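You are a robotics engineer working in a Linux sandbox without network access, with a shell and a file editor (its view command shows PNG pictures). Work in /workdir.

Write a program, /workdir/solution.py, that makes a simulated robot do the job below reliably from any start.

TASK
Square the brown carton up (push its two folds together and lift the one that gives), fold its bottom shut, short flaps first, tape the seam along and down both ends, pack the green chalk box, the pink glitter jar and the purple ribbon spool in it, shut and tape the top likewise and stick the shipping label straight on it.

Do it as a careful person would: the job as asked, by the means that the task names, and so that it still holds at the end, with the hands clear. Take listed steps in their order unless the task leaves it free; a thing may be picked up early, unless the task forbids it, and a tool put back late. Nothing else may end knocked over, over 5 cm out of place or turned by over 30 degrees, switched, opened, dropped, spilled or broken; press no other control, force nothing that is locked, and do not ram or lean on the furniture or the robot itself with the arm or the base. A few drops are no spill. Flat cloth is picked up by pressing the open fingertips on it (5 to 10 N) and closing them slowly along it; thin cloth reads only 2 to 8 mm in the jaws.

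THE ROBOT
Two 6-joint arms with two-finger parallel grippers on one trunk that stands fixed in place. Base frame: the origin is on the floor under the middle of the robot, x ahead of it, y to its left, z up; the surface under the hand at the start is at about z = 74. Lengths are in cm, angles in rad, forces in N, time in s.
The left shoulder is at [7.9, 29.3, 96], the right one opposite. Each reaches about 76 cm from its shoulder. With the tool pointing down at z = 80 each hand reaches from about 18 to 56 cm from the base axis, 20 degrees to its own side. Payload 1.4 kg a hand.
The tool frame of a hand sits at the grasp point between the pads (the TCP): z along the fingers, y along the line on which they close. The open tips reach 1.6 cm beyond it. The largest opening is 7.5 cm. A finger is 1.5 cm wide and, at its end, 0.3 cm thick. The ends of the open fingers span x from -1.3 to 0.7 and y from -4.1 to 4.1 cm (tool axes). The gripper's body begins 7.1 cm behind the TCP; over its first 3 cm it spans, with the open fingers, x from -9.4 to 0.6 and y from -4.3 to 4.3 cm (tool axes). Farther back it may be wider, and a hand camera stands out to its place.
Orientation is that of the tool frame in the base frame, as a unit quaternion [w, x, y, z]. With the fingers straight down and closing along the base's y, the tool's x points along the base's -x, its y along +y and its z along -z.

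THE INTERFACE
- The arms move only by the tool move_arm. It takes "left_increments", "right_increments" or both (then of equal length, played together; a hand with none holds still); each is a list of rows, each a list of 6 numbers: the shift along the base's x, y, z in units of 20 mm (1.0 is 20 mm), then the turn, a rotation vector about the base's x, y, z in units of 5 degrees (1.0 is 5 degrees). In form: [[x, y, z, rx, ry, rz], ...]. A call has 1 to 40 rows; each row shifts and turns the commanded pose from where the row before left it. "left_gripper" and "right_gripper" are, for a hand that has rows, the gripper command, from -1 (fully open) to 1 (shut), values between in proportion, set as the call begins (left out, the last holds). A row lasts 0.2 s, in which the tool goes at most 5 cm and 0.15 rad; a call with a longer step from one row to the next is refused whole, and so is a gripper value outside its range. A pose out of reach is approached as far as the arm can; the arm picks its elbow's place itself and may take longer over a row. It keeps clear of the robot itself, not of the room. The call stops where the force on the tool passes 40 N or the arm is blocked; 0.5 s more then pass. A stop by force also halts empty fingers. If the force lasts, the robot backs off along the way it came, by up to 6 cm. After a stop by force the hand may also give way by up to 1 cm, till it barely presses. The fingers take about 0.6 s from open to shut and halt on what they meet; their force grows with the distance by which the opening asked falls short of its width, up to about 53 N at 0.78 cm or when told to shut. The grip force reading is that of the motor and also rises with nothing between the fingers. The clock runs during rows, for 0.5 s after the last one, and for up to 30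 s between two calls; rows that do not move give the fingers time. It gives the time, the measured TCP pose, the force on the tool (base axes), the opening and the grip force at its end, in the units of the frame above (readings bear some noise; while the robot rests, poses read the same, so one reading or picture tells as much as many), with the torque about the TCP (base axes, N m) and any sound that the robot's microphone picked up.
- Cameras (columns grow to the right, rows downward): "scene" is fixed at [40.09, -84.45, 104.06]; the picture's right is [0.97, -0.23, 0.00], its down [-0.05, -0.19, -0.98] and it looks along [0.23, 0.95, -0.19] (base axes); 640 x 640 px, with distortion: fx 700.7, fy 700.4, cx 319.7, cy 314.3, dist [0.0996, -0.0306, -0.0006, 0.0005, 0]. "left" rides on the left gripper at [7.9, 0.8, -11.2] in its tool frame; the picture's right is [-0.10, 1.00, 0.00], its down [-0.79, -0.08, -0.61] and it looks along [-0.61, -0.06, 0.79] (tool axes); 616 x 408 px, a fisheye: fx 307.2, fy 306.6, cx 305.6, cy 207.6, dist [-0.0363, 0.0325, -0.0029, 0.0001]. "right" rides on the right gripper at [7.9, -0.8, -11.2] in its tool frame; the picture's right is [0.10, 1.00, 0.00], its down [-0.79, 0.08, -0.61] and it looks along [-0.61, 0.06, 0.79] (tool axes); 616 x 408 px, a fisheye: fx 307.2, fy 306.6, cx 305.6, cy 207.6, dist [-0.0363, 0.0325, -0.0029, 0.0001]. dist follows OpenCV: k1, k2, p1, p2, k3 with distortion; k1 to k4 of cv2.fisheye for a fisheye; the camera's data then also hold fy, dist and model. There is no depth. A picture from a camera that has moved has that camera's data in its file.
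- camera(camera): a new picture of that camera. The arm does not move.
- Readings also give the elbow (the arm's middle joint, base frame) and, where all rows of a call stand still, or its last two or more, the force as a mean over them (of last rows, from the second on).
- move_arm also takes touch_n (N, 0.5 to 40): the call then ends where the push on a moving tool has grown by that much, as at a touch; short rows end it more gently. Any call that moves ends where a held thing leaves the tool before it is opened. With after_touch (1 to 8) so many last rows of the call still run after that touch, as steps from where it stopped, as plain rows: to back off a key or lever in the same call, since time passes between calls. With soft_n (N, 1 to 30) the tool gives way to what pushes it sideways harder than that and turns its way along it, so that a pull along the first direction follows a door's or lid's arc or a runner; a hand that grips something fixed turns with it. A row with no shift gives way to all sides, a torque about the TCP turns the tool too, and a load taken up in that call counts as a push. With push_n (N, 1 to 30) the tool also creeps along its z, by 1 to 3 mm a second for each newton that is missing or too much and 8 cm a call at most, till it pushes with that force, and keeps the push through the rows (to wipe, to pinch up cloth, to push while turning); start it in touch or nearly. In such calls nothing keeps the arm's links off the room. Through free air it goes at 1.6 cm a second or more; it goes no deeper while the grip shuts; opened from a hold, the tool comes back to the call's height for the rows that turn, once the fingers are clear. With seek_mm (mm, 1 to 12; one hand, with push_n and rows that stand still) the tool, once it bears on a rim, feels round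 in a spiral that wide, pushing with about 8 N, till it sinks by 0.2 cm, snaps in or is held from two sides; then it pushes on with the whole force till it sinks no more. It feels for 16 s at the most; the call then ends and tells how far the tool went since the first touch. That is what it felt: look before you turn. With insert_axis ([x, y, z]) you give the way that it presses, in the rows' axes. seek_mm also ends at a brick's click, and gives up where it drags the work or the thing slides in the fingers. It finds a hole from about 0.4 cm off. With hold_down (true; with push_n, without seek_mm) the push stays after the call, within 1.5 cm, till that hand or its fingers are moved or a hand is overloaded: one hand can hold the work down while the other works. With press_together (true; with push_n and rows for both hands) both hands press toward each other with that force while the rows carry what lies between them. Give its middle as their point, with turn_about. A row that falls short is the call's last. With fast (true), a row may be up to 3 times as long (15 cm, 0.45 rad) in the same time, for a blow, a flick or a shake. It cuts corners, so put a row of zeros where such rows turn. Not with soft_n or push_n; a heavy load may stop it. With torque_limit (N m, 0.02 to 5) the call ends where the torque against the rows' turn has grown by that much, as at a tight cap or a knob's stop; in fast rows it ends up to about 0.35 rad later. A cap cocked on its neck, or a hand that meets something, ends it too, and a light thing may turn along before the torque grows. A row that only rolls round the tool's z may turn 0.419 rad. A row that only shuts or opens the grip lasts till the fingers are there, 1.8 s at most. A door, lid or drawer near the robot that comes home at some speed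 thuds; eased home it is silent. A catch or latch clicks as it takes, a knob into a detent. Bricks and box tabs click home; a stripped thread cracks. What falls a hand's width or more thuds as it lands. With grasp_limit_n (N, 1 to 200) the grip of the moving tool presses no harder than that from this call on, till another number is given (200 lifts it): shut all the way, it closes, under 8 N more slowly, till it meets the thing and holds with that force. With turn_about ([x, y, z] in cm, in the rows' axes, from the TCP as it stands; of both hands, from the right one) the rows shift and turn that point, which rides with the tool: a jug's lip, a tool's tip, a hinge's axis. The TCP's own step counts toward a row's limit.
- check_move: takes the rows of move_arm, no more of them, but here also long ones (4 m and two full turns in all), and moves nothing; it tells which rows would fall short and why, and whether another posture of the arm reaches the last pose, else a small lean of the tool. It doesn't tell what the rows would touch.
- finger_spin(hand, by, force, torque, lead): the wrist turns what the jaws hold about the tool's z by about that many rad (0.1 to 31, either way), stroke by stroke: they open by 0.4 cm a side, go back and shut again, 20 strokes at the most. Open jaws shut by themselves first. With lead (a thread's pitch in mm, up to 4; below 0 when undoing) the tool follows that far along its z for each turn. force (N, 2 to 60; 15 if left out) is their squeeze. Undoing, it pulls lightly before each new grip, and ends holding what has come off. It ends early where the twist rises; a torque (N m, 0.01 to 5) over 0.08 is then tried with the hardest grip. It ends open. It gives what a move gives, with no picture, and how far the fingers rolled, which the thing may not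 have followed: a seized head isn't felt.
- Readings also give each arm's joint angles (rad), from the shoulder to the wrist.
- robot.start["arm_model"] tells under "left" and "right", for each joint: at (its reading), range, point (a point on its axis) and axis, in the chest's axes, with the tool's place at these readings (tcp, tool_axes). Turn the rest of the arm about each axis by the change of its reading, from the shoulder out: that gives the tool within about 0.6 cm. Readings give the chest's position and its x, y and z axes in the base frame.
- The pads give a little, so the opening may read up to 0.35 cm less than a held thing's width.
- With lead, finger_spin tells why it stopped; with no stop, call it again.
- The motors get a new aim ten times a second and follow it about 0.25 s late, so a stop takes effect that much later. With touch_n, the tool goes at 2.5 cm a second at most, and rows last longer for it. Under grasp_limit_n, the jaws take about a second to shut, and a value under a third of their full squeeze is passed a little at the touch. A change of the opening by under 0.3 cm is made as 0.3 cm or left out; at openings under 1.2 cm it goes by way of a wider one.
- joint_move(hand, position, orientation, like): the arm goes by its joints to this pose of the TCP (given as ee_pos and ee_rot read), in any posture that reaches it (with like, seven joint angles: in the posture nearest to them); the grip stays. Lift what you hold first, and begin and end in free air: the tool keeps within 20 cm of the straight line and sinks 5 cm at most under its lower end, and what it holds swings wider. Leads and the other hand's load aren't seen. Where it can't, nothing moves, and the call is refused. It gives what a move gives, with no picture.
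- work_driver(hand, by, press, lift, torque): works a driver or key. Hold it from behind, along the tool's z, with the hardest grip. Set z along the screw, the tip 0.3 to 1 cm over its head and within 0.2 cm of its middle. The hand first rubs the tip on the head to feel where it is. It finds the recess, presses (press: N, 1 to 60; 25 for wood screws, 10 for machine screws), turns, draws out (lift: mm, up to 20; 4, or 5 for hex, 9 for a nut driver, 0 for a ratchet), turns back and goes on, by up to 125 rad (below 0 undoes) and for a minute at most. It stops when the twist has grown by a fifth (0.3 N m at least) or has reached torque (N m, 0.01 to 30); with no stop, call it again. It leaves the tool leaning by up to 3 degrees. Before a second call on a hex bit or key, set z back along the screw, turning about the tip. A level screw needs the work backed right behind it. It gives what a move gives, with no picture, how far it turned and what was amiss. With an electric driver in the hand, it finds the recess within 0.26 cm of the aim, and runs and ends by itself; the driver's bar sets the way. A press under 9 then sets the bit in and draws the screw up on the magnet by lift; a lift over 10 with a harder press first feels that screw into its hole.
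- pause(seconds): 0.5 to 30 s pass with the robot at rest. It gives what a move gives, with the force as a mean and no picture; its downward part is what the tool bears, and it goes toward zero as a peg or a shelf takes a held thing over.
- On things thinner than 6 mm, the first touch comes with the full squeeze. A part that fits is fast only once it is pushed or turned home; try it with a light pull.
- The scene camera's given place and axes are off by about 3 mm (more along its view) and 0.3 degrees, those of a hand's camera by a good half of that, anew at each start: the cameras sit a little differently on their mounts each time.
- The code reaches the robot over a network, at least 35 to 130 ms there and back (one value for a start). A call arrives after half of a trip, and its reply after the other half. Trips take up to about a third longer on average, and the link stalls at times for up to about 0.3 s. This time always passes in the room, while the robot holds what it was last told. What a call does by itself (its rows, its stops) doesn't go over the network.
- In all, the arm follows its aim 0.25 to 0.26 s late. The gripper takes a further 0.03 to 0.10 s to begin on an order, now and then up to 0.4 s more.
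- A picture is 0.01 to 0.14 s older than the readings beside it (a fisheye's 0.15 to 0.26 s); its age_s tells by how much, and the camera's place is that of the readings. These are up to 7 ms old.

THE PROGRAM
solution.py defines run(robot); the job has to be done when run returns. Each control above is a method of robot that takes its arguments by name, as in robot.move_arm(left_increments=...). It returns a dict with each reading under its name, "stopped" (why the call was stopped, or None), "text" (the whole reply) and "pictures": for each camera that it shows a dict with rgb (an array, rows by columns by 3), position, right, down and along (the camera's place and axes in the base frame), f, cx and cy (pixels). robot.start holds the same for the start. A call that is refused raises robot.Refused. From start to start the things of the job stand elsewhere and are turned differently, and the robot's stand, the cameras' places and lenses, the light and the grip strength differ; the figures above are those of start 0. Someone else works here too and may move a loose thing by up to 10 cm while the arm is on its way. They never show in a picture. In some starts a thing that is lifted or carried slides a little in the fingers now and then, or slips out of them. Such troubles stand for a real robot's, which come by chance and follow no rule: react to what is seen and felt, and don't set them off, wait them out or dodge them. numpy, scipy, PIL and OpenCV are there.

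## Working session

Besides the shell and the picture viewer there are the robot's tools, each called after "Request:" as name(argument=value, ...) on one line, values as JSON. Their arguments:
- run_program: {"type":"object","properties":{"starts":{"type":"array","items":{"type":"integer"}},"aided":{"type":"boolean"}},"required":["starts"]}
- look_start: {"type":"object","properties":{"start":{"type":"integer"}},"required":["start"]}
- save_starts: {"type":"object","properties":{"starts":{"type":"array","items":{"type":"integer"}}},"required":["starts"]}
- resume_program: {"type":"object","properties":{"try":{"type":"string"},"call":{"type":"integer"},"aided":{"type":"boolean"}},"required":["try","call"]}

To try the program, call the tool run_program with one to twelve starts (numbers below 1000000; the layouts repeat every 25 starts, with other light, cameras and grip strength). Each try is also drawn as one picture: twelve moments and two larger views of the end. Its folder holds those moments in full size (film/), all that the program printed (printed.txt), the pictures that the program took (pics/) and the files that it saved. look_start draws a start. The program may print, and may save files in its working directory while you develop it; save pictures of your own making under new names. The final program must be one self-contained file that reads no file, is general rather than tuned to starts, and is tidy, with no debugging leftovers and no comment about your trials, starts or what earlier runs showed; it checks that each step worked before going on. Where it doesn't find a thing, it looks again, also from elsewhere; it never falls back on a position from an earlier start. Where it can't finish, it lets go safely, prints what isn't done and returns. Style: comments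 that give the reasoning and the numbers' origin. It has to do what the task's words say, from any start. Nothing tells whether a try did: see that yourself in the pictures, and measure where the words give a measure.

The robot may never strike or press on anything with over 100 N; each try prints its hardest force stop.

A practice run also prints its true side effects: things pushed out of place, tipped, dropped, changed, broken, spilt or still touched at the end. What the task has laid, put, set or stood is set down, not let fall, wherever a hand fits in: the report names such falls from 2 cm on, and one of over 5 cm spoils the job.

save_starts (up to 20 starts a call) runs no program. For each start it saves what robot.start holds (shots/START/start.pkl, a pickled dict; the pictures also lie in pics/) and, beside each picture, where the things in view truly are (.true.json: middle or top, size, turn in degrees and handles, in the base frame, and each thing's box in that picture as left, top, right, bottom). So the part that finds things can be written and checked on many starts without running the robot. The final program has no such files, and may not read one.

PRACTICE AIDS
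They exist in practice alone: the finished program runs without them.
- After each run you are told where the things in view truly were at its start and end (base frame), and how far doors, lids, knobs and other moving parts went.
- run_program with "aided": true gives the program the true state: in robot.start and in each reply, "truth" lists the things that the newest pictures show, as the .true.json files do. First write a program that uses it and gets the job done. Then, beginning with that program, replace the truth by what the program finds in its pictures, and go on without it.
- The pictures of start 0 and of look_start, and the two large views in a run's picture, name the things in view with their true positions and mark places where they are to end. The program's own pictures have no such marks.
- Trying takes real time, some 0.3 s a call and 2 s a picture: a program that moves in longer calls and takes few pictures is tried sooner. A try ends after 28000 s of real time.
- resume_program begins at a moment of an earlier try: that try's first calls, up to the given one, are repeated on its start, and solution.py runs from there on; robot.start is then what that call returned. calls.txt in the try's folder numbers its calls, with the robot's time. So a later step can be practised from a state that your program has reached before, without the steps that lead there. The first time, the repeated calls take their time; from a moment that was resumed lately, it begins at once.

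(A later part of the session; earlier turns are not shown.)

```bash
cd /workdir; wc -l src/*.py; cat src/40_box.py
```

```text
   135 src/00_head.py
   297 src/10_arm.py
   173 src/15_room.py
   135 src/20_view.py
   126 src/22_fit.py
    92 src/25_shapes.py
   133 src/28_look.py
   129 src/30_calib.py
   116 src/35_carton.py
   161 src/38_square.py
   134 src/40_box.py
   128 src/50_flaps.py
   214 src/60_tape.py
   114 src/70_pack.py
   134 src/75_label.py
   183 src/80_plan.py
   189 src/90_main.py
   139 src/dev.py
  2732 total


# ---------------------------------------------------------------- moving the carton

def pinch(pitch, splay, flip):
    """Tool pose, about the lying carton's middle, that pinches the upper long flap halfway along,
    the fingers pitch degrees off the flap's plane and splay degrees off the crease."""
    lean = vec(0, -cosd(pitch), -sind(pitch))
    return Pose(vec(0, CREASE, 7.15) - 3.5 * lean, axes(X * cosd(splay) + lean * sind(splay), y=flip * np.cross(lean, X)))


def standing_way(rig, lying, place):
    """How a hand takes the lying carton by a bottom flap and stands it on its top flaps at place:
    the side and the tool's poses, or None. No wrist can turn all of the quarter turn, so the flap
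    bends a little at the start. Hanging from it, the carton sags by some 16 degrees; it lands on
    its near edge and is tipped upright over that, which takes the hand 6 cm farther."""
    stood, sag = place @ Pose(R=rot(X, 90)) + OPEN_HALF * Z, 6 * place.R[:, 1]
    corners = np.array([(0, y, z) for y in (-OPEN_HALF, OPEN_HALF) for z in (-HALF[1], HALF[1])])

    def tilted(angle):
        return stood.turned(rot(place.R[:, 0], angle - 90), place(HALF[1] * Y))

    def fits(side, pose):
        return rig.margin(side, pose) > 0.06 and from_trunk(arm_balls(side, inverse(side, pose)[0], hand_balls(6))[:-8]) > 1.0

    options = []
    for side, *grasp in (("left", 130, 1), ("left", 135, 1), ("left", 120, 1), ("right", 55, -1), ("right", 85, -1), ("right", 105, -1)):
        low = next((p for p in range(20, 50, 3) if all(fits(side, lying @ pinch(p, *grasp) + (back * lying.R[:, 1] - 1.8 * Z)) for back in (0, 7))), 0)
        high = next((p for p in range(90, 60, -2) if fits(side, tilted(p) @ pinch(0, *grasp) + (sag + 4 * Z))
                     and fits(side, stood @ pinch(p - 90, *grasp) + 4 * Z)), 0)
        if low and high:
            options.append((2 * high - low, low, high, side, grasp))
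    for _, low, high, side, grasp in sorted(options, reverse=True):
        first, level, lift = lying @ pinch(low, *grasp), (0.6 - 3.5 * sind(low)) * Z, []
        for t in np.linspace(0, 1, 21)[1:]:
            pose = lying.toward(tilted(high) + sag, t)
            pose += (TABLE + 4.0 * min(1, 2 * t) - pose(corners)[:, 2].min()) * Z
            lift.append(pose @ pinch(low * max(0, 1 - 1.5 * t) ** 1.5, *grasp))
        if all(rig.margin(side, pose) > 0.02 for pose in lift):
            note("  stand", low, high, side, grasp)  # DEV
            return side, [first + (7 * lying.R[:, 1] + level), first + level, first + Z, *lift,
                          tilted(high) @ pinch(0, *grasp), stood @ pinch(high - 90, *grasp)]
    return None


def stand_up(rig, carton, place):
    way = standing_way(rig, carton.middle(), place)
    if not way:
        raise Trouble("no hand can stand the carton up")
    side, (before, around, shut, *lift, on_edge, stood) = way
    park(rig, OTHER[side])
    travel(rig, side, before, gap=6.0)
    confirm(rig, carton)
    rig.go(side, around, speed=1.2)
    rig.go(side, shut, speed=0.6, gap=0, rest=1)
    st(rig, 'shut', side)  # DEV
    carton.expect(place=place, lying=False)
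    rig.play({side: lift})
    rig.go(side, on_edge, stood, speed=0.7)
    rig.grip(side, 4)
    rig.shift(side, -2 * stood.R[:, 2], speed=1)
    rise(rig, side, 7, speed=1.2)


def flap_grips(height):
    """Pinches, in the standing carton's frame, of the near long flap whose crease is at that height."""
    return [Pose((x, 7.15, height + FLAP - 2.3), aslant(bearing, lean)) for lean in (0, 10, -10, 20, -20) for x in (0, -4, 4) for bearing in (0, 180)]


def carry_carton(rig, carton, goal):
    """Pinches the near long flap of the open carton and takes the carton toward goal, as far as the
    wrist can turn, with its far edge just trailing on the table."""
    park(rig, "left")
    for part in (1, 0.6, 0.35):
        way = [carton.place.toward(goal, t) for t in np.linspace(0, part, 16)]
        score, grip = max(((min(0.8, ease(rig, "right", [pose @ grip for pose in way[::5]], 5, ["carton"])), grip)
                           for grip in flap_grips(carton.lid().p[2] - TABLE)), key=lambda option: option[0])
        if score > 0.3:
            break
    else:
        raise Trouble("the right hand cannot reach the carton's flap")
    travel(rig, "right", eased(rig, "right", way[0] @ grip + 6 * Z), gap=5.0)
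    confirm(rig, carton)
    rig.go("right", way[0] @ grip, speed=1.2)
    rig.grip("right", 0)
    carton.expect(place=way[-1])
    rig.play({"right": [pose @ grip + 0.8 * Z for pose in way] + [way[-1] @ grip]})
    rig.grip("right", 4.0)
    rise(rig, "right", 6)


def pivot_grip(side, lying, out=0.0):
    """Tool pose, about a point of an end wall, that touches it with one corner of one fingertip;
    the finger's edges stand off by some 20 degrees, or a crease would catch on them."""
    splay, pitch, roll, tip = ((72, 30, 30, (0.7, -2.3, 1.6)) if side == "right" else
                               (29, 120, 148, (-1.3, -2.3, 1.6)) if lying else (29, 90, 212, (-1.3, 2.3, 1.6)))
    inward = -SIDES[side] * X
    fingers = inward * cosd(splay) - (Y * cosd(pitch) + Z * sind(pitch)) * sind(splay)
    return tip_at(-(HALF[0] + out) * inward, axes(fingers, x=inward) @ rot(Z, roll), vec(*tip))


def turning_way(carton, goal):
    """Where the line between the two pivots is as the carton is taken, lifted and set down at goal.
    The pivots lie to the robot's side of its middle, so that its weight turns it."""
    hold, foot = (vec(3.4, 0), -HALF[[2, 1]]) if carton.lying else (vec(4.5, -0.5), -vec(HALF[1], OPEN_HALF))
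    first = carton.middle() @ Pose((0, *hold))
    high = TABLE + np.hypot(*(hold - foot)) + 1.2
    last = goal @ Pose((0, -hold[1], hold[0] - foot[0] - 0.3))
    return first, first + (high - first.p[2]) * Z, last + (high - last.p[2]) * Z, last


def quarter_turn(rig, carton, goal):
    """Lifts the carton between two fingertips set on its end walls: it swings a quarter turn,
    top away from the robot, and is set down so. Two fingers a side would bind and slip."""
    (first, high, over, last), lying = turning_way(carton, goal), carton.lying

    def carry(pose, speed, squeeze=6.0, rest=0):
        ends = {side: pose @ pivot_grip(side, lying, -0.3) for side in SIDES}
        count = int(np.linalg.norm(ends["left"].p - rig.aim("left").p) / speed) + 3
        rig.play({side: [rig.aim(side).toward(ends[side], (k + 1) / count) for k in range(count)] for side in SIDES},
                 pushes={side: squeeze * (0.08 * Z - g * pose.R[:, 0]) for side, g in SIDES.items()}, rest=rest)
        showpivots(rig, pose)  # DEV

    for side in SIDES:
        travel(rig, side, first @ pivot_grip(side, lying, 3), gap=4.0)
    confirm(rig, carton)
    carry(first, 0.5, 0)
    carry(first, 0.5)
    carton.expect(place=goal, lying=not lying, flaps=np.zeros(4), taped=False, sealed=True)
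    carry(high, 0.4, rest=4)
    carry(over, 0.8)
    carry(last, 0.4)
    carry(last, 0.5, 0)
    rig.play({side: rig.line(side, last @ pivot_grip(side, lying, 3), speed=0.7) for side in SIDES})
```

```bash
cd /workdir; cat src/90_main.py; cat src/80_plan.py
```

```text
# ---------------------------------------------------------------- the job
# Each step looks at what is there and does what is still missing, so it can be taken again.

class Job:
    def __init__(self, rig):
        self.rig, self.carton = rig, None

    def look_round(self):
        survey(self.rig)

    def make_room(self):
        rig = self.rig
        self.works, working = zip(*(choose_work(rig, sealed) for sealed in (False, True)))
        self.packing, packing = choose_packing(rig, self.works)
        self.swept = np.vstack([*working, packing])
        self.squaring, squaring = choose_squaring(rig, self.works[0], self.swept)
        everything = np.vstack([self.swept, squaring, dots(rig.room["flat carton"])])
        # The nearest things first: they may bar the way to the others.
        for name in sorted(ITEMS, key=lambda name: np.hypot(*(rig.things[name].p[:2] - (6, 30)))):
            clear_item(rig, name, everything, self.packing, 2)
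        # The gun is turned on the table for the working grip; at once if it is in the way anyhow.
        grip = carry_grip(rig, rig.things["gun"])
        self.stage, _ = choose("lay the gun", gun_places(rig, self.swept, (grip, WORK_GRIP)))
        if to_block(squaring, *rig.room["gun"]) < 1.5:
            both = [option for option in gun_places(rig, everything, (grip, WORK_GRIP)) if option[0] > 0.85]
            grips = [other for other in CARRY_GRIPS if other is grip or min(rig.margin("right", place @ other) for place in (rig.things["gun"], self.stage)) > 0.15]
            aside, _ = choose("lay the gun aside", both or [option for grip in grips for option in gun_places(rig, everything, [grip])])
            self.stage = aside if both else self.stage
            move_gun(rig, aside)

    def square(self):
        rig = self.rig
        if "flat carton" in rig.room:
            for _ in range(8):
                now = measure_flat(rig)
                if alike(now, self.squaring, 0.8, 3) or alike(now, self.squaring, 2.2, 7) and judge(rig, *squaring_needs(now))[0] > 0.4:
                    break
                drag_flat(rig, self.squaring)
            else:
                raise Trouble("the flat carton does not slide into place")
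            self.carton = square_up(rig)
        see_carton(rig, self.carton)

    def stand(self):
        if self.carton.lying:
            stand_up(self.rig, self.carton, self.works[0])
            see_carton(self.rig, self.carton)
        if self.carton.lying:
            raise Trouble("the carton still lies")

    def bring(self, place, cm, degrees):
        """Carries the open carton to place; each try may leave it a little more off."""
        for slack in (1, 1, 1.3, 1.6, 2):
            if alike(self.carton.place, place, slack * cm, slack * degrees):
                return
            carry_carton(self.rig, self.carton, place)
            see_carton(self.rig, self.carton)
        raise Trouble("the carton does not come to stand where it should")

    def fold(self):
        rig, carton = self.rig, self.carton
        for _ in range(7):
            if carton.flaps[2:].max() < 20:
                self.bring(self.works[carton.sealed], 1.8, 4)
            if carton.flaps[:2].min() < 60:
                fold_short(rig, carton)
            elif carton.flaps[2:].min() < 25:
                crease_long(rig, carton, -1 if carton.flaps[3] < 25 else 1)
            else:
                return
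            see_carton(rig, carton)
        raise Trouble("the flaps do not stay folded")

    def tape(self):
        rig, carton = self.rig, self.carton
        park(rig, "left")
        move_gun(rig, self.stage)
        take_gun(rig, lambda gun: WORK_GRIP)
        tape_seam(rig, carton)
        lay_gun(rig, self.stage)
        views = see_carton(rig, carton)
        dump_views(f'tape{int(carton.sealed)}.pkl', views, carton=carton)  # DEV
        if carton.flaps[2:].min() < 70:
            raise Trouble("the tape does not hold the flaps")
        check_tape(views, carton)
        carton.flaps[:], carton.taped = 90, True

    def turn_over(self):
        rig, carton = self.rig, self.carton
        for _ in range(5):
            if carton.sealed and not carton.lying:
                return
            # After its first quarter turn its middle lies 3 cm beyond the work place, to end there.
            quarter_turn(rig, carton, self.works[0] @ Pose(-3 * Y * (not carton.lying)))
            see_carton(rig, carton)
        raise Trouble("the carton does not turn over")

    def pack(self):
        rig, carton = self.rig, self.carton
        for name in ITEMS:
            # A thing that has slipped from the fingers over the carton's opening is in it, too.
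            if name in rig.room and (np.abs(carton.place.inv()(rig.things[name].p))[:2] > HALF[:2] - 2).any():
                self.bring(self.packing, 2.5, 8)
                if handiest(rig, "left", name, rig.things[name], MOVING_LEANS)[0] < 0.6:  # the carton bars the way to it
                    self.bring(self.works[1], 2.5, 8)
                    clear_item(rig, name, self.swept, self.packing, 2)
                    self.bring(self.packing, 2.5, 8)
                clear_item(rig, name, dots(rig.room["carton"]), carton.place, 3)
                pack_item(rig, name, carton)
                see_carton(rig, carton)
            rig.room.pop(name, None)

    def label(self):
        rig, carton = self.rig, self.carton
        if not carton.labelled:
            if not rig.arms["left"].holds:
                take_label(rig)
            lay_label(rig, carton)
        press_label(rig, carton)

    def tidy(self):
        rig = self.rig
        park(rig, "left")
        if "gun" in rig.homes:
            home = dots(block_at("gun", rig.homes["gun"]))
            if any(to_block(home, *block) < 0 for name, block in rig.room.items() if "carton" in name):
                raise Trouble("the carton is in the gun's place")
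            move_gun(rig, rig.homes["gun"])
        park(rig, "right")

    def let_go(self):
        """After trouble: frees the hands, puts back what they carry and takes them out of the way."""
        rig = self.rig
        back_off(rig)
        for side, arm in rig.arms.items():
            name = arm.holds and arm.holds[0]
            if name == "gun" and abs(rig.gap(side) - HANDLE) < 0.4:
                lay_gun(rig, rig.things[name])
            elif name in ITEMS and holding(rig, side, name):
                set_down(rig, side, rig.things[name])
            elif name and name != "label":
                # It has slipped out, and is looked for from under the hand on.
                fallen = rig.where(side) @ arm.holds[1].inv()
                put(rig, name, flat(*numbers_of(fallen)))
                arm.empty()
        for side in SIDES:
            park(rig, side)


STEPS = [("find the things", Job.look_round), ("make room", Job.make_room), ("square the carton", Job.square),
         ("stand it up", Job.stand), ("fold its bottom", Job.fold), ("tape its bottom", Job.tape),
         ("turn it over", Job.turn_over), ("pack it", Job.pack), ("fold its top", Job.fold), ("tape its top", Job.tape),
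         ("stick the label on", Job.label), ("put the gun back", Job.tidy)]


def take_step(job, what, step):
    """Tries a step up to four times, letting go and looking at the carton anew after each failure."""
    troubles = Trouble, job.rig.robot.Refused
    for attempt in range(4):
        try:
            if attempt and job.carton:
                see_carton(job.rig, job.carton)
            step(job)
            step_note(job, what)  # DEV
            return True
        except troubles as trouble:
            print(f"Could not {what}: {trouble}")
            trouble_note(trouble)  # DEV
        for _ in range(3):
            with suppress(*troubles):
                job.let_go()
                break
    return False


def work(job, steps):
    """Takes the steps till one fails; the last, which tidies up, in any case."""
    *steps, last = steps
    while steps and take_step(job, *steps[0]):
        del steps[0]
    if not take_step(job, *last):
        steps.append(last)
    print("Not done: " + ", ".join(what for what, _ in steps) if steps else "The carton is packed, taped and labelled.")


def run(robot):
    work(Job(Rig(robot)), STEPS)


# ---------------------------------------------------------------- where to work
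# Each stage needs both arms in certain poses round the carton. Its place is chosen so that these
# are in easy reach and clear of the feeder and the leaflet; loose things in the way are moved.

STAYING = "feeder", "label", "leaflet"


def dots(block):
    """A block as points, for measuring its distance from other blocks."""
    pose, half = block
    points = np.array(list(product(*[np.linspace(-h, h, int(h / 2) + 2) for h in half])))
    return np.column_stack([pose(points), np.zeros(len(points))])


def on_table(rig, points):
    """How far the outermost of the points is inside the table's edges."""
    return (TABLE_HALF - np.abs(rig.things["table"].inv()(points)[:, :2])).min()


def judge(rig, tools, solids):
    """For tools (side, pose, the hand's balls) and solid blocks: how well they fit in, as for ease
    but less a little for each loose thing in the way, and the balls that they take up."""
    margin = 10 * min(rig.margin(side, pose) for side, pose, _ in tools)
    if margin < 0:
        return margin - 9, None
    arms = np.vstack([arm_balls(side, inverse(side, pose)[0], hand)[:-4] for side, pose, hand in tools])
    swept = np.vstack([arms, *map(dots, solids)])
    room = min(from_trunk(arms), *(to_block(swept, *rig.room[name]) for name in STAYING))
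    crowd = sum(to_block(swept, *rig.room[name]) < 1.5 for name in ("gun", *ITEMS) if name in rig.room)
    return min(margin, room / 2, 1.2) - 0.08 * crowd, swept


def choose(what, options):
    """options: (score, balls, place). The best place and its balls."""
    score, swept, place = max(options, key=lambda option: option[0], default=(0, None, None))
    if swept is None:
        raise Trouble(f"there is no room to {what}")
    note("  place to", what, numbers_of(place), score)  # DEV
    return place, swept


def work_needs(place, sealed):
    """What shutting the bottom and turning the carton over takes, or, once that is sealed, the top and the label."""
    hand, carton = hand_balls(4), Carton(place)
    carton.lying, carton.sealed = False, sealed
    lid, with_gun = carton.lid(), np.vstack([hand, placed(WORK_GRIP.inv(), GUN_BALLS)])
    left = [*(long_flap_tool(g, angle) for g in (1, -1) for angle in (0, 76)), BRACE, holding_tool(0, 34), holding_tool(7.5, 34)]
    tools = [("left", lid @ pose, hand) for pose in left]
    tools += [(side, lid @ short_flap_tool(side, angle)[0], hand) for side in SIDES for angle in (0, OVERBEND)]
    tools += [("right", lid @ gun_tool(*at), with_gun) for at in ((-15, TAIL, -10), (-AT_WALL, 1, -10), (AT_WALL, TAIL, 55), (15, 3, 27))]
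    if sealed:
        tools += [("left", lid @ pinched(x, LABEL_Y, 1) @ label_grip(0), hand) for x in (3, 8)]
        tools += [("right", lid @ thumb(x, 0), hand) for x in (-3.5, 3.5)]
    else:
        for carton.lying in (False, True):
            tools += [(side, pose @ pivot_grip(side, carton.lying, out), hand) for side in SIDES for pose in turning_way(carton, place)[::3] for out in (0, 3)]
    return tools, [(place + 9 * Z, vec(HALF[0], HALF[1] if sealed else 12, 9))]


def choose_work(rig, sealed):
    """The seam points at the left arm, at about 137 degrees: only then do gun and left hand pass each other."""
    options, peeling, best = [], list(peelings(rig)), vec(50, -14.5) if sealed else vec(46.5, -13)
    for dx, dy, yaw in product(np.arange(-4, 4.1, 1), np.arange(-6, 6.1, 1.5), (134, 137, 140)):
        place = flat(*best + (dx, dy), yaw)
        score, swept = judge(rig, *work_needs(place, sealed))
        if sealed:
            score -= 0.6 * max(0, 0.6 - best_peeling(peeling, (place + HALF[2] * Z, HALF))[0])
        overhang = max(0, 0.5 - on_table(rig, place(cuboid(-HALF, HALF))))
        options.append((score - 0.3 * overhang - 0.03 * np.hypot(dx, dy) - 0.02 * abs(yaw - 137), swept, place))
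    return choose("fold and tape", options)


def open_block(place):
    """The block that the carton takes up with its bottom shut and its top open."""
    return place + 8.7 * Z, vec(*HALF[:2], 8.7)


def choose_packing(rig, works):
    options, hand = [], hand_balls(6)
    for x, y, yaw in product(range(36, 52, 2), range(-12, 5, 2), range(30, 80, 10)):
        place = flat(x, y, yaw)
        tools = [("left", place @ pose + h * Z, hand) for pose in PACKED.values() for h in (0, 11)]
        if min(rig.margin(*tool[:2]) for tool in tools) > 0:
            way = [work.toward(place, t) for work in works for t in (0.33, 0.67, 1)]
            tools += [("right", max((pose @ grip for grip in flap_grips(HALF[2] + CREASE)[::5]), key=lambda tool: rig.margin("right", tool)), hand)
                      for pose in way[:4]]
            score, swept = judge(rig, tools, map(open_block, way[:5]))
            overhang = max(0, 2.5 - on_table(rig, place(cuboid(-HALF, HALF) / 2)))
            options.append((score - 0.3 * overhang - 0.01 * np.hypot(x - 42, y + 4) - 0.003 * abs(yaw - 50), swept, place))
    return choose("pack", options)


def squaring_needs(place):
    tools = [("left", place @ fold_tool("left", FOLD + out, up), hand_balls(0)) for out, up in ((0, 0), (0.9, -0.5), (0.9, 3.5), (4, 1), (8, 10))]
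    tools += [("right", place @ fold_tool("right", -FOLD - 0.9, up), hand_balls(1)) for up in (-0.5, 3.5)]
    tools += [("right", place @ rising_fold(angle), hand_balls(3)) for angle in (45, 90, 125)]
    return tools, [block_at("flat carton", place), (place @ Pose((12, 0, 11)), vec(14, 12.1, 3.5))]


def free_spots(rig, swept, blocks):
    """Places for a thing to pack, clear of swept and the blocks. The table's near left corner
    comes first: there may be little room."""
    corner = rig.things["table"]((6 - TABLE_HALF[0], TABLE_HALF[1] - 6, 0))
    for x, y in sorted(product(range(24, 62, 2), range(-24, 46, 2)), key=lambda at: np.hypot(at[0] - max(corner[0], 32), at[1] - min(corner[1], 32))):
        spot = vec(x, y, TABLE + 1.5, 2.6)[None]
        if on_table(rig, spot[:, :3]) > 4 and min(to_block(spot, *block) for block in blocks) > 3 and (swept is None or to_balls(swept, spot) > 2):
            yield x, y


def choose_squaring(rig, work, needed):
    """The raised fold must be on the robot's right; the less the carton has to be slid, the better."""
    now, options = rig.things["flat carton"], []
    for place in [now] + [flat(*n) for n in product(range(42, 56, 3), range(-31, -6, 3), (numbers_of(now)[2], *range(70, 126, 11)))]:
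        tools, solids = squaring_needs(place)
        if on_table(rig, place(np.array([X, -X]) * (FOLD + 1))) > 2 and place.R[1, 0] > 0.8:
            score, swept = judge(rig, tools, solids + [block_at("flat carton", pose) for pose in sliding_way(now, place)[1:-1]])
            if swept is not None and place is not now:  # sliding may end a little off
                score = min(score, 0.6 + min(judge(rig, *squaring_needs(place + 1.5 * off))[0] for off in (X, -X, Y, -Y)))
            # The robot may take an arm for blocked once a joint yields by some 0.2 rad.
            strain = max(np.abs(torques(side, inverse(side, pose)[0], 16 * place.R[:, 0], TIP) / STIFFNESS)[:4].max() for side, pose, _ in tools[::5])
            score -= 5 * max(0, strain - 0.14)
            shift, turn = np.linalg.norm(place.p - now.p), np.linalg.norm(log(place.R @ now.R.T))
            options.append((score - 0.01 * shift - 0.1 * turn - 0.1 * (shift > 1) - 0.1 * (turn > 0.01), swept, place))
    # Of these the best from which the carton can be stood up, and which leaves the things room (15 spots each).
    fit_for = []
    for score, swept, place in sorted(options, key=lambda option: -option[0]):
        if swept is None or score < max([option[0] for option in fit_for], default=-9):
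            break
        way = standing_way(rig, place @ Pose((SQUARED, 0, HALF[1])), work)
        if way:
            stand_score, more = judge(rig, [(way[0], pose, hand_balls(6)) for pose in way[1][::4]], [])
            swept = swept if more is None else np.vstack([swept, more])
            room = sum(y > -10 for _, y in free_spots(rig, np.vstack([swept, needed]), [rig.room[name] for name in STAYING]))
            fit_for.append((score + min(0, stand_score - 0.5) + 0.03 * min(0, room - 50), swept, place))
    return choose("square the carton", fit_for)


def gun_places(rig, swept, grips):
    """Options, as for choose, to lay the gun clear of swept where it can be taken in those grips."""
    for x, y, yaw in product(range(38, 75, 3), range(-70, -39, 3), range(-24, 100, 12)):
        place = flat(x, y, yaw) @ Pose(-BLOCKS["gun"][0].p * (1, 1, 0))
        score, more = judge(rig, [("right", place @ grip + h * Z, hand_balls(6)) for grip in grips for h in (0, 5)], [block_at("gun", place)])
        if more is not None:
            # It lies on its side plate; the handle may stand out over the table's edge.
            support = on_table(rig, place(np.array([(0, 0, 0), (-10.5, 11.7, 0), (-16, 3.4, 0)]))) / 4
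            score = min(score, to_block(swept, *block_at("gun", place)) / 2, support)
            yield score - 0.005 * np.linalg.norm(place.p - rig.things["gun"].p), more, place


def clear_item(rig, name, swept, packing, needed):
    """Moves a thing till its place has the best grade to be had, which must be the needed one at least:
    1 if the left hand reaches it, 2 if it is also clear of swept, 3 if it can be packed from there
    while the carton stands at packing."""
    def grade(pose, least=0):
        clear, later = to_block(swept, *block_at(name, pose)) > 1.5, copy(rig)
        later.room = {**rig.room, "carton": open_block(packing)}
        if clear and handiest(later, "left", name, pose, PACKING_LEANS)[0] > 0.6:
            return 3
        return 1 + clear if least <= 1 + clear and handiest(rig, "left", name, pose, MOVING_LEANS)[0] > 0.3 else 0

    def places(side, grip, least):
        others = [block for other, block in rig.room.items() if other != name]
        for spot, yaw in product(free_spots(rig, swept if least > 1 else None, others), range(0, 360, 20)):
            pose = flat(*spot, yaw)
            if (grip_ease(rig, side, name, pose @ grip) > 0.6 and grade(plain(name, pose), least) >= least
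                    and min(to_block(dots(block_at(name, pose)), *block) for block in others) > 2):
                yield pose

    def better(side, grip):
        return next((place for least in range(3, grade(rig.things[name]), -1) for place in places(side, grip, least)), None)

    for _ in range(4):
        side = "left" if grade(rig.things[name]) else "right"
        if not better(side, handiest(rig, side, name, rig.things[name], MOVING_LEANS)[1]):
            break
        grip = take_item(rig, side, name, MOVING_LEANS)
        place = better(side, grip) or rig.things[name]
        note("  moves", name, side, numbers_of(rig.things[name]), numbers_of(place), grade(place))  # DEV
        set_down(rig, side, place)
    if grade(rig.things[name]) < needed:
        raise Trouble(f"found no place for the {name}")
```

```bash
cd /workdir; cat src/00_head.py src/10_arm.py
```

```text
"""Square, tape, pack, seal and label a shipping carton with two soft arms."""
from contextlib import suppress
from copy import copy
from itertools import islice, product

import cv2
import numpy as np
from scipy.ndimage import gaussian_filter, map_coordinates, maximum_filter, uniform_filter
from scipy.optimize import least_squares, minimize
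from scipy.spatial.distance import cdist
from scipy.spatial.transform import Rotation

TABLE = 74.0  # height of the work top, cm
SIDES = {"left": 1, "right": -1}  # the sign of y on each arm's side
OTHER = {"left": "right", "right": "left"}


class Trouble(Exception):
    """A step did not work."""


class NoWay(Trouble):
    """An arm cannot get to a pose from where it is."""


class Halted(Trouble):
    """The robot ended a move early: it met something, or lost what it held."""


# ---------------------------------------------------------------- geometry

def vec(*values):
    return np.array(values, float)


X, Y, Z = np.eye(3)
NO_PUSH = np.zeros(3)
DOWN = np.diag([-1.0, 1.0, -1.0])  # fingers down, closing along the base's y


def unit(v):
    v = np.asarray(v, float)
    return v / np.linalg.norm(v)


def exp(v):
    """Rotation matrix of a rotation vector (rad)."""
    return cv2.Rodrigues(np.asarray(v, float).copy())[0]


def log(R):
    return Rotation.from_matrix(R).as_rotvec()


def rot(axis, degrees):
    return exp(unit(axis) * np.radians(degrees))


def sind(degrees):
    return np.sin(np.radians(degrees))


def cosd(degrees):
    return np.cos(np.radians(degrees))


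def heading(v):
    return np.degrees(np.arctan2(v[1], v[0]))


def wrap(degrees, period=360.0):
    return (degrees + period / 2) % period - period / 2


def axes(z, x=None, y=None):
    """Tool orientation with the fingers along z, and x (or y) as near as can be to the one given."""
    z = unit(z)
    if x is not None:
        x = unit(x - z * (x @ z))
        return np.column_stack([x, np.cross(z, x), z])
    y = unit(y - z * (y @ z))
    return np.column_stack([np.cross(y, z), y, z])


class Pose:
    """A frame: origin p and axes R (columns). a @ b chains frames; a(points) maps points."""

    def __init__(self, p=(0, 0, 0), R=np.eye(3)):
        self.p, self.R = np.array(p, float), np.array(R, float)

    def __matmul__(self, other):
        return Pose(self(other.p), self.R @ other.R)

    def __call__(self, points):
        return np.asarray(points, float) @ self.R.T + self.p

    def __add__(self, shift):
        return Pose(self.p + shift, self.R)

    def inv(self):
        return Pose(-self.R.T @ self.p, self.R.T)

    def turned(self, R, about):
        return Pose(about + R @ (self.p - about), R @ self.R)

    def toward(self, other, t):
        return Pose(self.p + t * (other.p - self.p), exp(t * log(other.R @ self.R.T)) @ self.R)


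TIP = vec(-0.1, 0, 1.6)  # middle of the shut fingertips in the tool frame


def tip_at(point, R, tip=TIP):
    """The tool pose that has its fingertips (or another point of it) at point."""
    return Pose(point - R @ tip, R)


def aslant(bearing, lean):
    """Tool axes with the fingers down and the camera's side toward bearing; the hand leans that
    way by lean degrees."""
    out = rot(Z, bearing) @ X
    return axes(-out * sind(lean) - Z * cosd(lean), x=out)


def flat(x, y, yaw, z=TABLE):
    return Pose((x, y, z), rot(Z, yaw))


def numbers_of(pose):
    """x, y and heading of a level frame."""
    return vec(*pose.p[:2], heading(pose.R[:, 0]))


def alike(a, b, cm, degrees):
    return np.linalg.norm(a.p - b.p) < cm and np.degrees(np.linalg.norm(log(a.R @ b.R.T))) < degrees


# ---------------------------------------------------------------- the arms
# Link lengths and joint ranges are those of robot.start["arm_model"], reduced to
# the six joints that move: turret, shoulder, elbow, wrist pitch, wrist swing, roll.

UPPER, FORE, FORE_BEND = 26.4, np.hypot(24.5, 6.0), np.arctan2(6.0, 24.5)
WRIST, HAND, HAND_SIDE = 7.4, 16.63, 4.4
LOW = vec(-2.583, -1.536, 0.035, -1.536, 0.035, -2.059)
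HIGH = vec(3.019, 2.059, 3.054, 1.536, 3.107, 2.059)
AHEAD = np.array([[0, 0, 1.0], [0, 1, 0], [-1, 0, 0]])  # the tool with a straight wrist
# The servos act as springs (N m/rad: force reading against lag) with dry friction
# (N m: lag at rest times stiffness). Both are fed forward.
STIFFNESS = vec(80, 80, 80, 10, 10, 10)
FRICTION = vec(0.33, 1.05, 0.8, 0.105, 0.095, 0.07)
# Beyond the encoders the links bend (rad per N m) and have a little play (rad).
BENDING = np.radians([0.1, 0.11, 0.06, 0.45, 0.45, 0.45])
PLAY = np.radians([0.16, 0.04, 0.04, 0.03, 0.07, 0.0])
CAMERA = vec(7.9, 0, -11.2)  # about where a hand's camera sits in the tool frame


def inverse(side, pose):
    """Joint angles for a tool pose, and how far (rad) they are from any limit (< 0: no reach)."""
    g, R = SIDES[side], pose.R
    w = pose.p - HAND * R[:, 2] - HAND_SIDE * R[:, 0] - (6, 30 * g, 96)
    turret = np.arctan2(w[1], w[0])
    c, s = np.cos(turret), np.sin(turret)
    M = np.array([[c, s, 0], [-s, c, 0], [0, 0, 1]]) @ R @ AHEAD.T
    swing, roll = np.arcsin(np.clip(M[1, 0], -1, 1)), np.arctan2(-M[1, 2], M[1, 1])
    pitch = (np.arctan2(-M[2, 0], M[0, 0]) + np.pi / 2) % (2 * np.pi) - np.pi / 2
    r, h = np.hypot(w[0], w[1]) - 2 - WRIST * np.cos(pitch), w[2] + WRIST * np.sin(pitch)
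    span = np.hypot(r, h)
    bend = np.arccos(np.clip((span ** 2 - UPPER ** 2 - FORE ** 2) / (2 * UPPER * FORE), -1, 1))
    shoulder = np.arctan2(r, h) - np.arctan2(FORE * np.sin(bend), UPPER + FORE * np.cos(bend))
    elbow = bend + FORE_BEND
    q = vec(-g * turret, shoulder, elbow, pitch + np.pi / 2 - shoulder - elbow,
            np.pi / 2 + g * swing, -g * roll)
    return q, min((q - LOW).min(), (HIGH - q).min(), (UPPER + FORE - span) / 10)


def chain(side, q):
    """The tool pose, and a point on each joint's axis and its direction."""
    g = SIDES[side]
    out, across = vec(np.cos(q[0]), -g * np.sin(q[0]), 0), vec(g * np.sin(q[0]), np.cos(q[0]), 0)
    base = vec(6, 30 * g, 96)
    shoulder = base + 2 * out
    elbow = shoulder + UPPER * (np.sin(q[1]) * out + np.cos(q[1]) * Z)
    lean = q[1] + q[2] - FORE_BEND
    wrist = elbow + FORE * (np.sin(lean) * out + np.cos(lean) * Z)
    lean = q[1] + q[2] + q[3]
    ahead = np.sin(lean) * out + np.cos(lean) * Z
    up = np.cross(ahead, across)
    hub = wrist + WRIST * ahead
    z = np.sin(q[4]) * ahead - g * np.cos(q[4]) * across
    y0 = np.cross(up, z)
    x, y = -np.cos(q[5]) * up - g * np.sin(q[5]) * y0, np.cos(q[5]) * y0 - g * np.sin(q[5]) * up
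    pose = Pose(hub + HAND * z + HAND_SIDE * x, np.column_stack([x, y, z]))
    return (pose, np.array([base, shoulder, elbow, wrist, hub, hub]),
            np.array([-g * Z, across, across, across, g * up, -g * z]))


def forward(side, q):
    return chain(side, q)[0]


def torques(side, q, force, point):
    """Joint torques (N m) of a force (N, base axes) at a point of the tool (tool frame)."""
    pose, points, directions = chain(side, q)
    return (np.cross(pose(point) - points, force) * directions).sum(1) / 100


def own_weight(side, q):
    """Joint torques of the arm's own weight; rough masses, as they only scale BENDING."""
    pose, points, directions = chain(side, q)
    places = [points[1:3].mean(0), points[2:4].mean(0), points[3:5].mean(0), points[4],
              points[4] + 7 * pose.R[:, 2]]
    total = np.zeros(6)
    for carried_by, mass, place in zip((2, 3, 4, 4, 6), (1.4, 1.0, 0.45, 0.35, 0.75), places):
        moment = (np.cross(place - points, -9.81 * mass * Z) * directions).sum(1) / 100
        total[:carried_by] += moment[:carried_by]
    return total


class Arm:
    """One arm: what it is told, where it is meant to be, and how its readings err."""

    def __init__(self, side):
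        self.side = side
        self.error = np.zeros(15)  # joint zeros (rad), hand mount (cm, rad), arm's foot (cm)
        self.told, self.sure = None, True  # the robot's commanded pose, and whether it is known for certain
        self.aim = None  # where the tool is truly meant to be
        self.read = None  # joint readings at the last reply
        self.way = np.zeros(6)  # way in which each joint last went, -1 to 1
        self.trim = np.zeros(6)  # what settling has added to the joint commands
        self.weight, self.weight_at = 0.0, np.zeros(3)  # N, and its place in the tool frame
        self.holds = None  # the name of what the hand carries, and the grip on it
        self.held = np.zeros((0, 4))  # balls (tool frame) round that
        self.push, self.push_at = np.zeros(3), TIP  # force that the tool is to exert

    def empty(self):
        self.holds, self.held, self.weight, self.push_at = None, np.zeros((0, 4)), 0.0, TIP

    def load(self, q, push):
        return (torques(self.side, q, -self.weight * Z, self.weight_at)
                - torques(self.side, q, push, self.push_at))

    def flex(self, q, push):
        return BENDING * (own_weight(self.side, q) + self.load(q, push)) - PLAY * self.way

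    def true_pose(self, q, flex, error=None):
        e = self.error if error is None else error
        return forward(self.side, q + e[:6] + flex) @ Pose(e[6:9], exp(e[9:12])) + e[12:]

    def where(self):
        return self.true_pose(self.read, self.flex(self.read, self.push))

    def joints(self, pose, push=None):
        """The readings at which the tool is truly at pose, and their margin to the limits."""
        e = self.error
        q, margin = inverse(self.side, (pose + -e[12:]) @ Pose(e[6:9], exp(e[9:12])).inv())
        reach = margin if q[2] < FORE_BEND + 0.6 else 1.0
        q = q - e[:6] - self.flex(q, self.push if push is None else push)
        return q, min(reach, (q - LOW).min(), (HIGH - q).min())

    def command(self, q, push):
        """Joint commands that hold the readings q against friction and load."""
        return q + self.trim + (FRICTION * self.way - self.load(q, push)) / STIFFNESS


class Rig:
    """Moves both arms in true coordinates."""

    def __init__(self, robot):
        self.robot = robot
        self.arms = {side: Arm(side) for side in SIDES}
        self.things = {}  # name -> where each thing was last seen or put
        self.homes = {}  # name -> where a tool was first taken from
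        self.room = {}  # name -> the block that it takes up
        self.greys = {}  # camera -> the table's colour in its last picture
        self.scene_error = Pose()  # where the fixed camera is, from where it is said to be
        self.sounds = ""  # all that the microphone has picked up
        self.take(robot.start)
        for side, arm in self.arms.items():
            arm.told, arm.aim = self.reading(side), arm.where()

    def reading(self, side):
        w, x, y, z = self.reply[side + "_ee_rot"]
        return Pose(self.reply[side + "_ee_pos"], Rotation.from_quat([x, y, z, w]).as_matrix())

    def take(self, reply):
        self.reply = reply
        self.sounds += " ".join(str(text) for name, text in reply.items() if "hear" in name)
        for side, arm in self.arms.items():
            arm.read = inverse(side, self.reading(side))[0]

    def where(self, side):
        return self.arms[side].where()

    def aim(self, side):
        return self.arms[side].aim

    def gap(self, side):
        return self.reply[side + "_finger_gap"]

    def margin(self, side, pose):
        return self.arms[side].joints(pose)[1]

    def play(self, paths, gaps=None, pushes=None, rest=0, **options):
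        """Runs paths (side -> a pose for each row). gaps: jaw openings, cm. pushes: forces that
        the tools are to exert by the last row."""
        count = max(len(path) for path in paths.values())
        told = {}
        for side, path in paths.items():
            arm = self.arms[side]
            first, last = arm.push, np.asarray((pushes or {}).get(side, arm.push), float)
            before, told[side] = arm.joints(arm.aim)[0], []
            for k in range(count + rest):
                push = first + (last - first) * min(1, (k + 1) / count)
                q, margin = arm.joints(path[min(k, len(path) - 1)], push)
                arm.sure &= margin > 0
                arm.way = np.clip(arm.way + (q - before) / 0.002, -1, 1)
                before = q
                told[side].append(forward(side, np.clip(arm.command(q, push), LOW + 0.015, HIGH - 0.015)))
            arm.aim, arm.push = path[-1], last
        self.send(told, gaps, **options)

    def send(self, told, gaps=None, **options):
        rows = {side: [] for side in told}
        for poses in zip(*told.values()):
            steps = {}
            for side, pose in zip(told, poses):
                arm = self.arms[side]
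                steps[side] = np.r_[pose.p - arm.told.p, log(pose.R @ arm.told.R.T)]
                arm.told = pose
            # A row may go 5 cm and 0.15 rad at most; longer ones are split.
            parts = max(int(max(np.linalg.norm(s[:3]) / 4.9, np.linalg.norm(s[3:]) / 0.148)) + 1
                        for s in steps.values())
            for side, step in steps.items():
                rows[side] += [(np.r_[step[:3] / 2, np.degrees(step[3:]) / 5] / parts).tolist()] * parts
        for first in range(0, len(rows[side]), 40):
            call = dict(options)
            for side in told:
                call[side + "_increments"] = rows[side][first:first + 40]
                if gaps and gaps.get(side) is not None:
                    call[side + "_gripper"] = float(np.clip(1 - 2 * gaps[side] / 7.5, -1, 1))
            self.take(self.robot.move_arm(**call))
            why = self.reply["stopped"] or " ".join(
                str(text) for name, text in self.reply.items() if "out of reach" in name)
            if why:
                # The robot has moved its commanded pose back to the tool; after a stop, in both arms.
                for side in SIDES if self.reply["stopped"] else told:
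                    arm = self.arms[side]
                    arm.told, arm.trim, arm.way = self.reading(side), np.zeros(6), np.zeros(6)
                    arm.aim, arm.sure = arm.where(), False
                raise Halted(why)

    def line(self, side, *poses, speed=2.0, spin=0.1, start=None):
        """Straight path through poses, at speed cm and spin rad a row."""
        path, a = [], start or self.aim(side)
        for b in poses:
            n = int(np.ceil(max(np.linalg.norm(b.p - a.p) / speed, np.linalg.norm(log(b.R @ a.R.T)) / spin, 1)))
            path += [a.toward(b, k / n) for k in range(1, n + 1)]
            a = b
        return path

    def swing(self, side, pose, speed=3.5, spin=0.13, start=None):
        """Path on which the joints turn evenly: it never leaves their ranges."""
        a, b = inverse(side, start or self.aim(side))[0], inverse(side, pose)[0]
        fine = [forward(side, a + (b - a) * t) for t in np.linspace(0, 1, 9)]
        n = 8 * max(max(np.linalg.norm(v.p - u.p) / speed, np.linalg.norm(log(v.R @ u.R.T)) / spin)
                    for u, v in zip(fine, fine[1:]))
        n = max(1, int(np.ceil(n)))
        return [forward(side, a + (b - a) * k / n) for k in range(1, n)] + [pose]

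    def go(self, side, *poses, speed=2.0, spin=0.1, gap=None, push=None, **options):
        self.play({side: self.line(side, *poses, speed=speed, spin=spin)}, {side: gap},
                         None if push is None else {side: push}, **options)

    def shift(self, side, by, **options):
        self.go(side, self.aim(side) + np.asarray(by, float), **options)

    def grip(self, side, gap, **options):
        """A row that does not move the arm at all lasts till the jaws are there."""
        self.send({side: [self.arms[side].told] * 3}, {side: gap}, **options)

    def lag(self, side, point=TIP):
        """How far a point of the tool is from where it is meant to be."""
        return self.where(side)(point) - self.aim(side)(point)

    def catch_up(self, side):
        """After a stop or at the end of its reach the robot changes its commanded pose and does not say
        to what. In free air that shows as a lag beyond what friction explains, and the record is made good."""
        arm = self.arms[side]
        meant, got = forward(side, arm.joints(arm.aim)[0]), self.reading(side)
        if not (alike(meant, got, 1.5, 5) if arm.sure else alike(meant, got, 0.5, 2.5)):
            note("  catch up", self.robot.n, side, arm.sure, got.p - meant.p, np.degrees(log(got.R @ meant.R.T)))  # DEV
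            arm.told = Pose(arm.told.p + got.p - meant.p, got.R @ meant.R.T @ arm.told.R)
            self.play({side: [arm.aim] * 3})
        arm.sure = True

    def settle(self, *sides, within=0.12, point=TIP, tries=3):
        """In free air: trims the joint commands till the tools are where they are meant to be."""
        for _ in range(tries):
            told = {}
            for side in sides:
                if np.linalg.norm(self.lag(side, point)) > within:
                    arm = self.arms[side]
                    q = arm.joints(arm.aim)[0]
                    miss = q - arm.read
                    way = np.where(np.abs(miss) > 0.0015, np.sign(miss), arm.way)
                    # A joint that must go on is told to go farther; one that must turn back
                    # has its friction fed the other way, and keeps half of what it overshot.
                    arm.trim += np.where(np.abs(miss) > 0.0015, np.where(way * arm.way > 0, 1.0, 0.3), 0) * miss
                    arm.way = way
                    told[side] = [forward(side, np.clip(arm.command(q, arm.push), LOW + 0.015, HIGH - 0.015))] * 2
            if not told:
                break
            self.send(told)

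    def look(self, name):
        """A picture, with a hand camera's place made good by the arm's calibration."""
        picture = self.robot.camera(camera=name)["pictures"][name]
        view = View(picture, self.arms.get(name), self.reading(name) if name in SIDES else None)
        if name not in SIDES:
            view.pose = view.pose @ self.scene_error
        for side, arm in self.arms.items():
            hand = placed(self.where(side), hand_balls(self.gap(side)))
            links, count = arm_balls(side, arm.read, np.zeros((0, 4))), len(FINGER_BALLS)
            view.hide([hand[:count], hand[count:2 * count], hand[2 * count:2 * count + 9]])
            view.hide([np.array([(6, 30 * SIDES[side], z, 5.5) for z in (90, 98)])])  # its turret
            if arm.holds and arm.holds[0] != "label":
                view.hide([placed(self.where(side), arm.held)])
            if side != name:
                view.hide([hand[2 * count:], links[:4], links[3:10], links[9:]])
        view.balance(self.greys.get(name))
        self.greys[name] = view.grey
        return view
```

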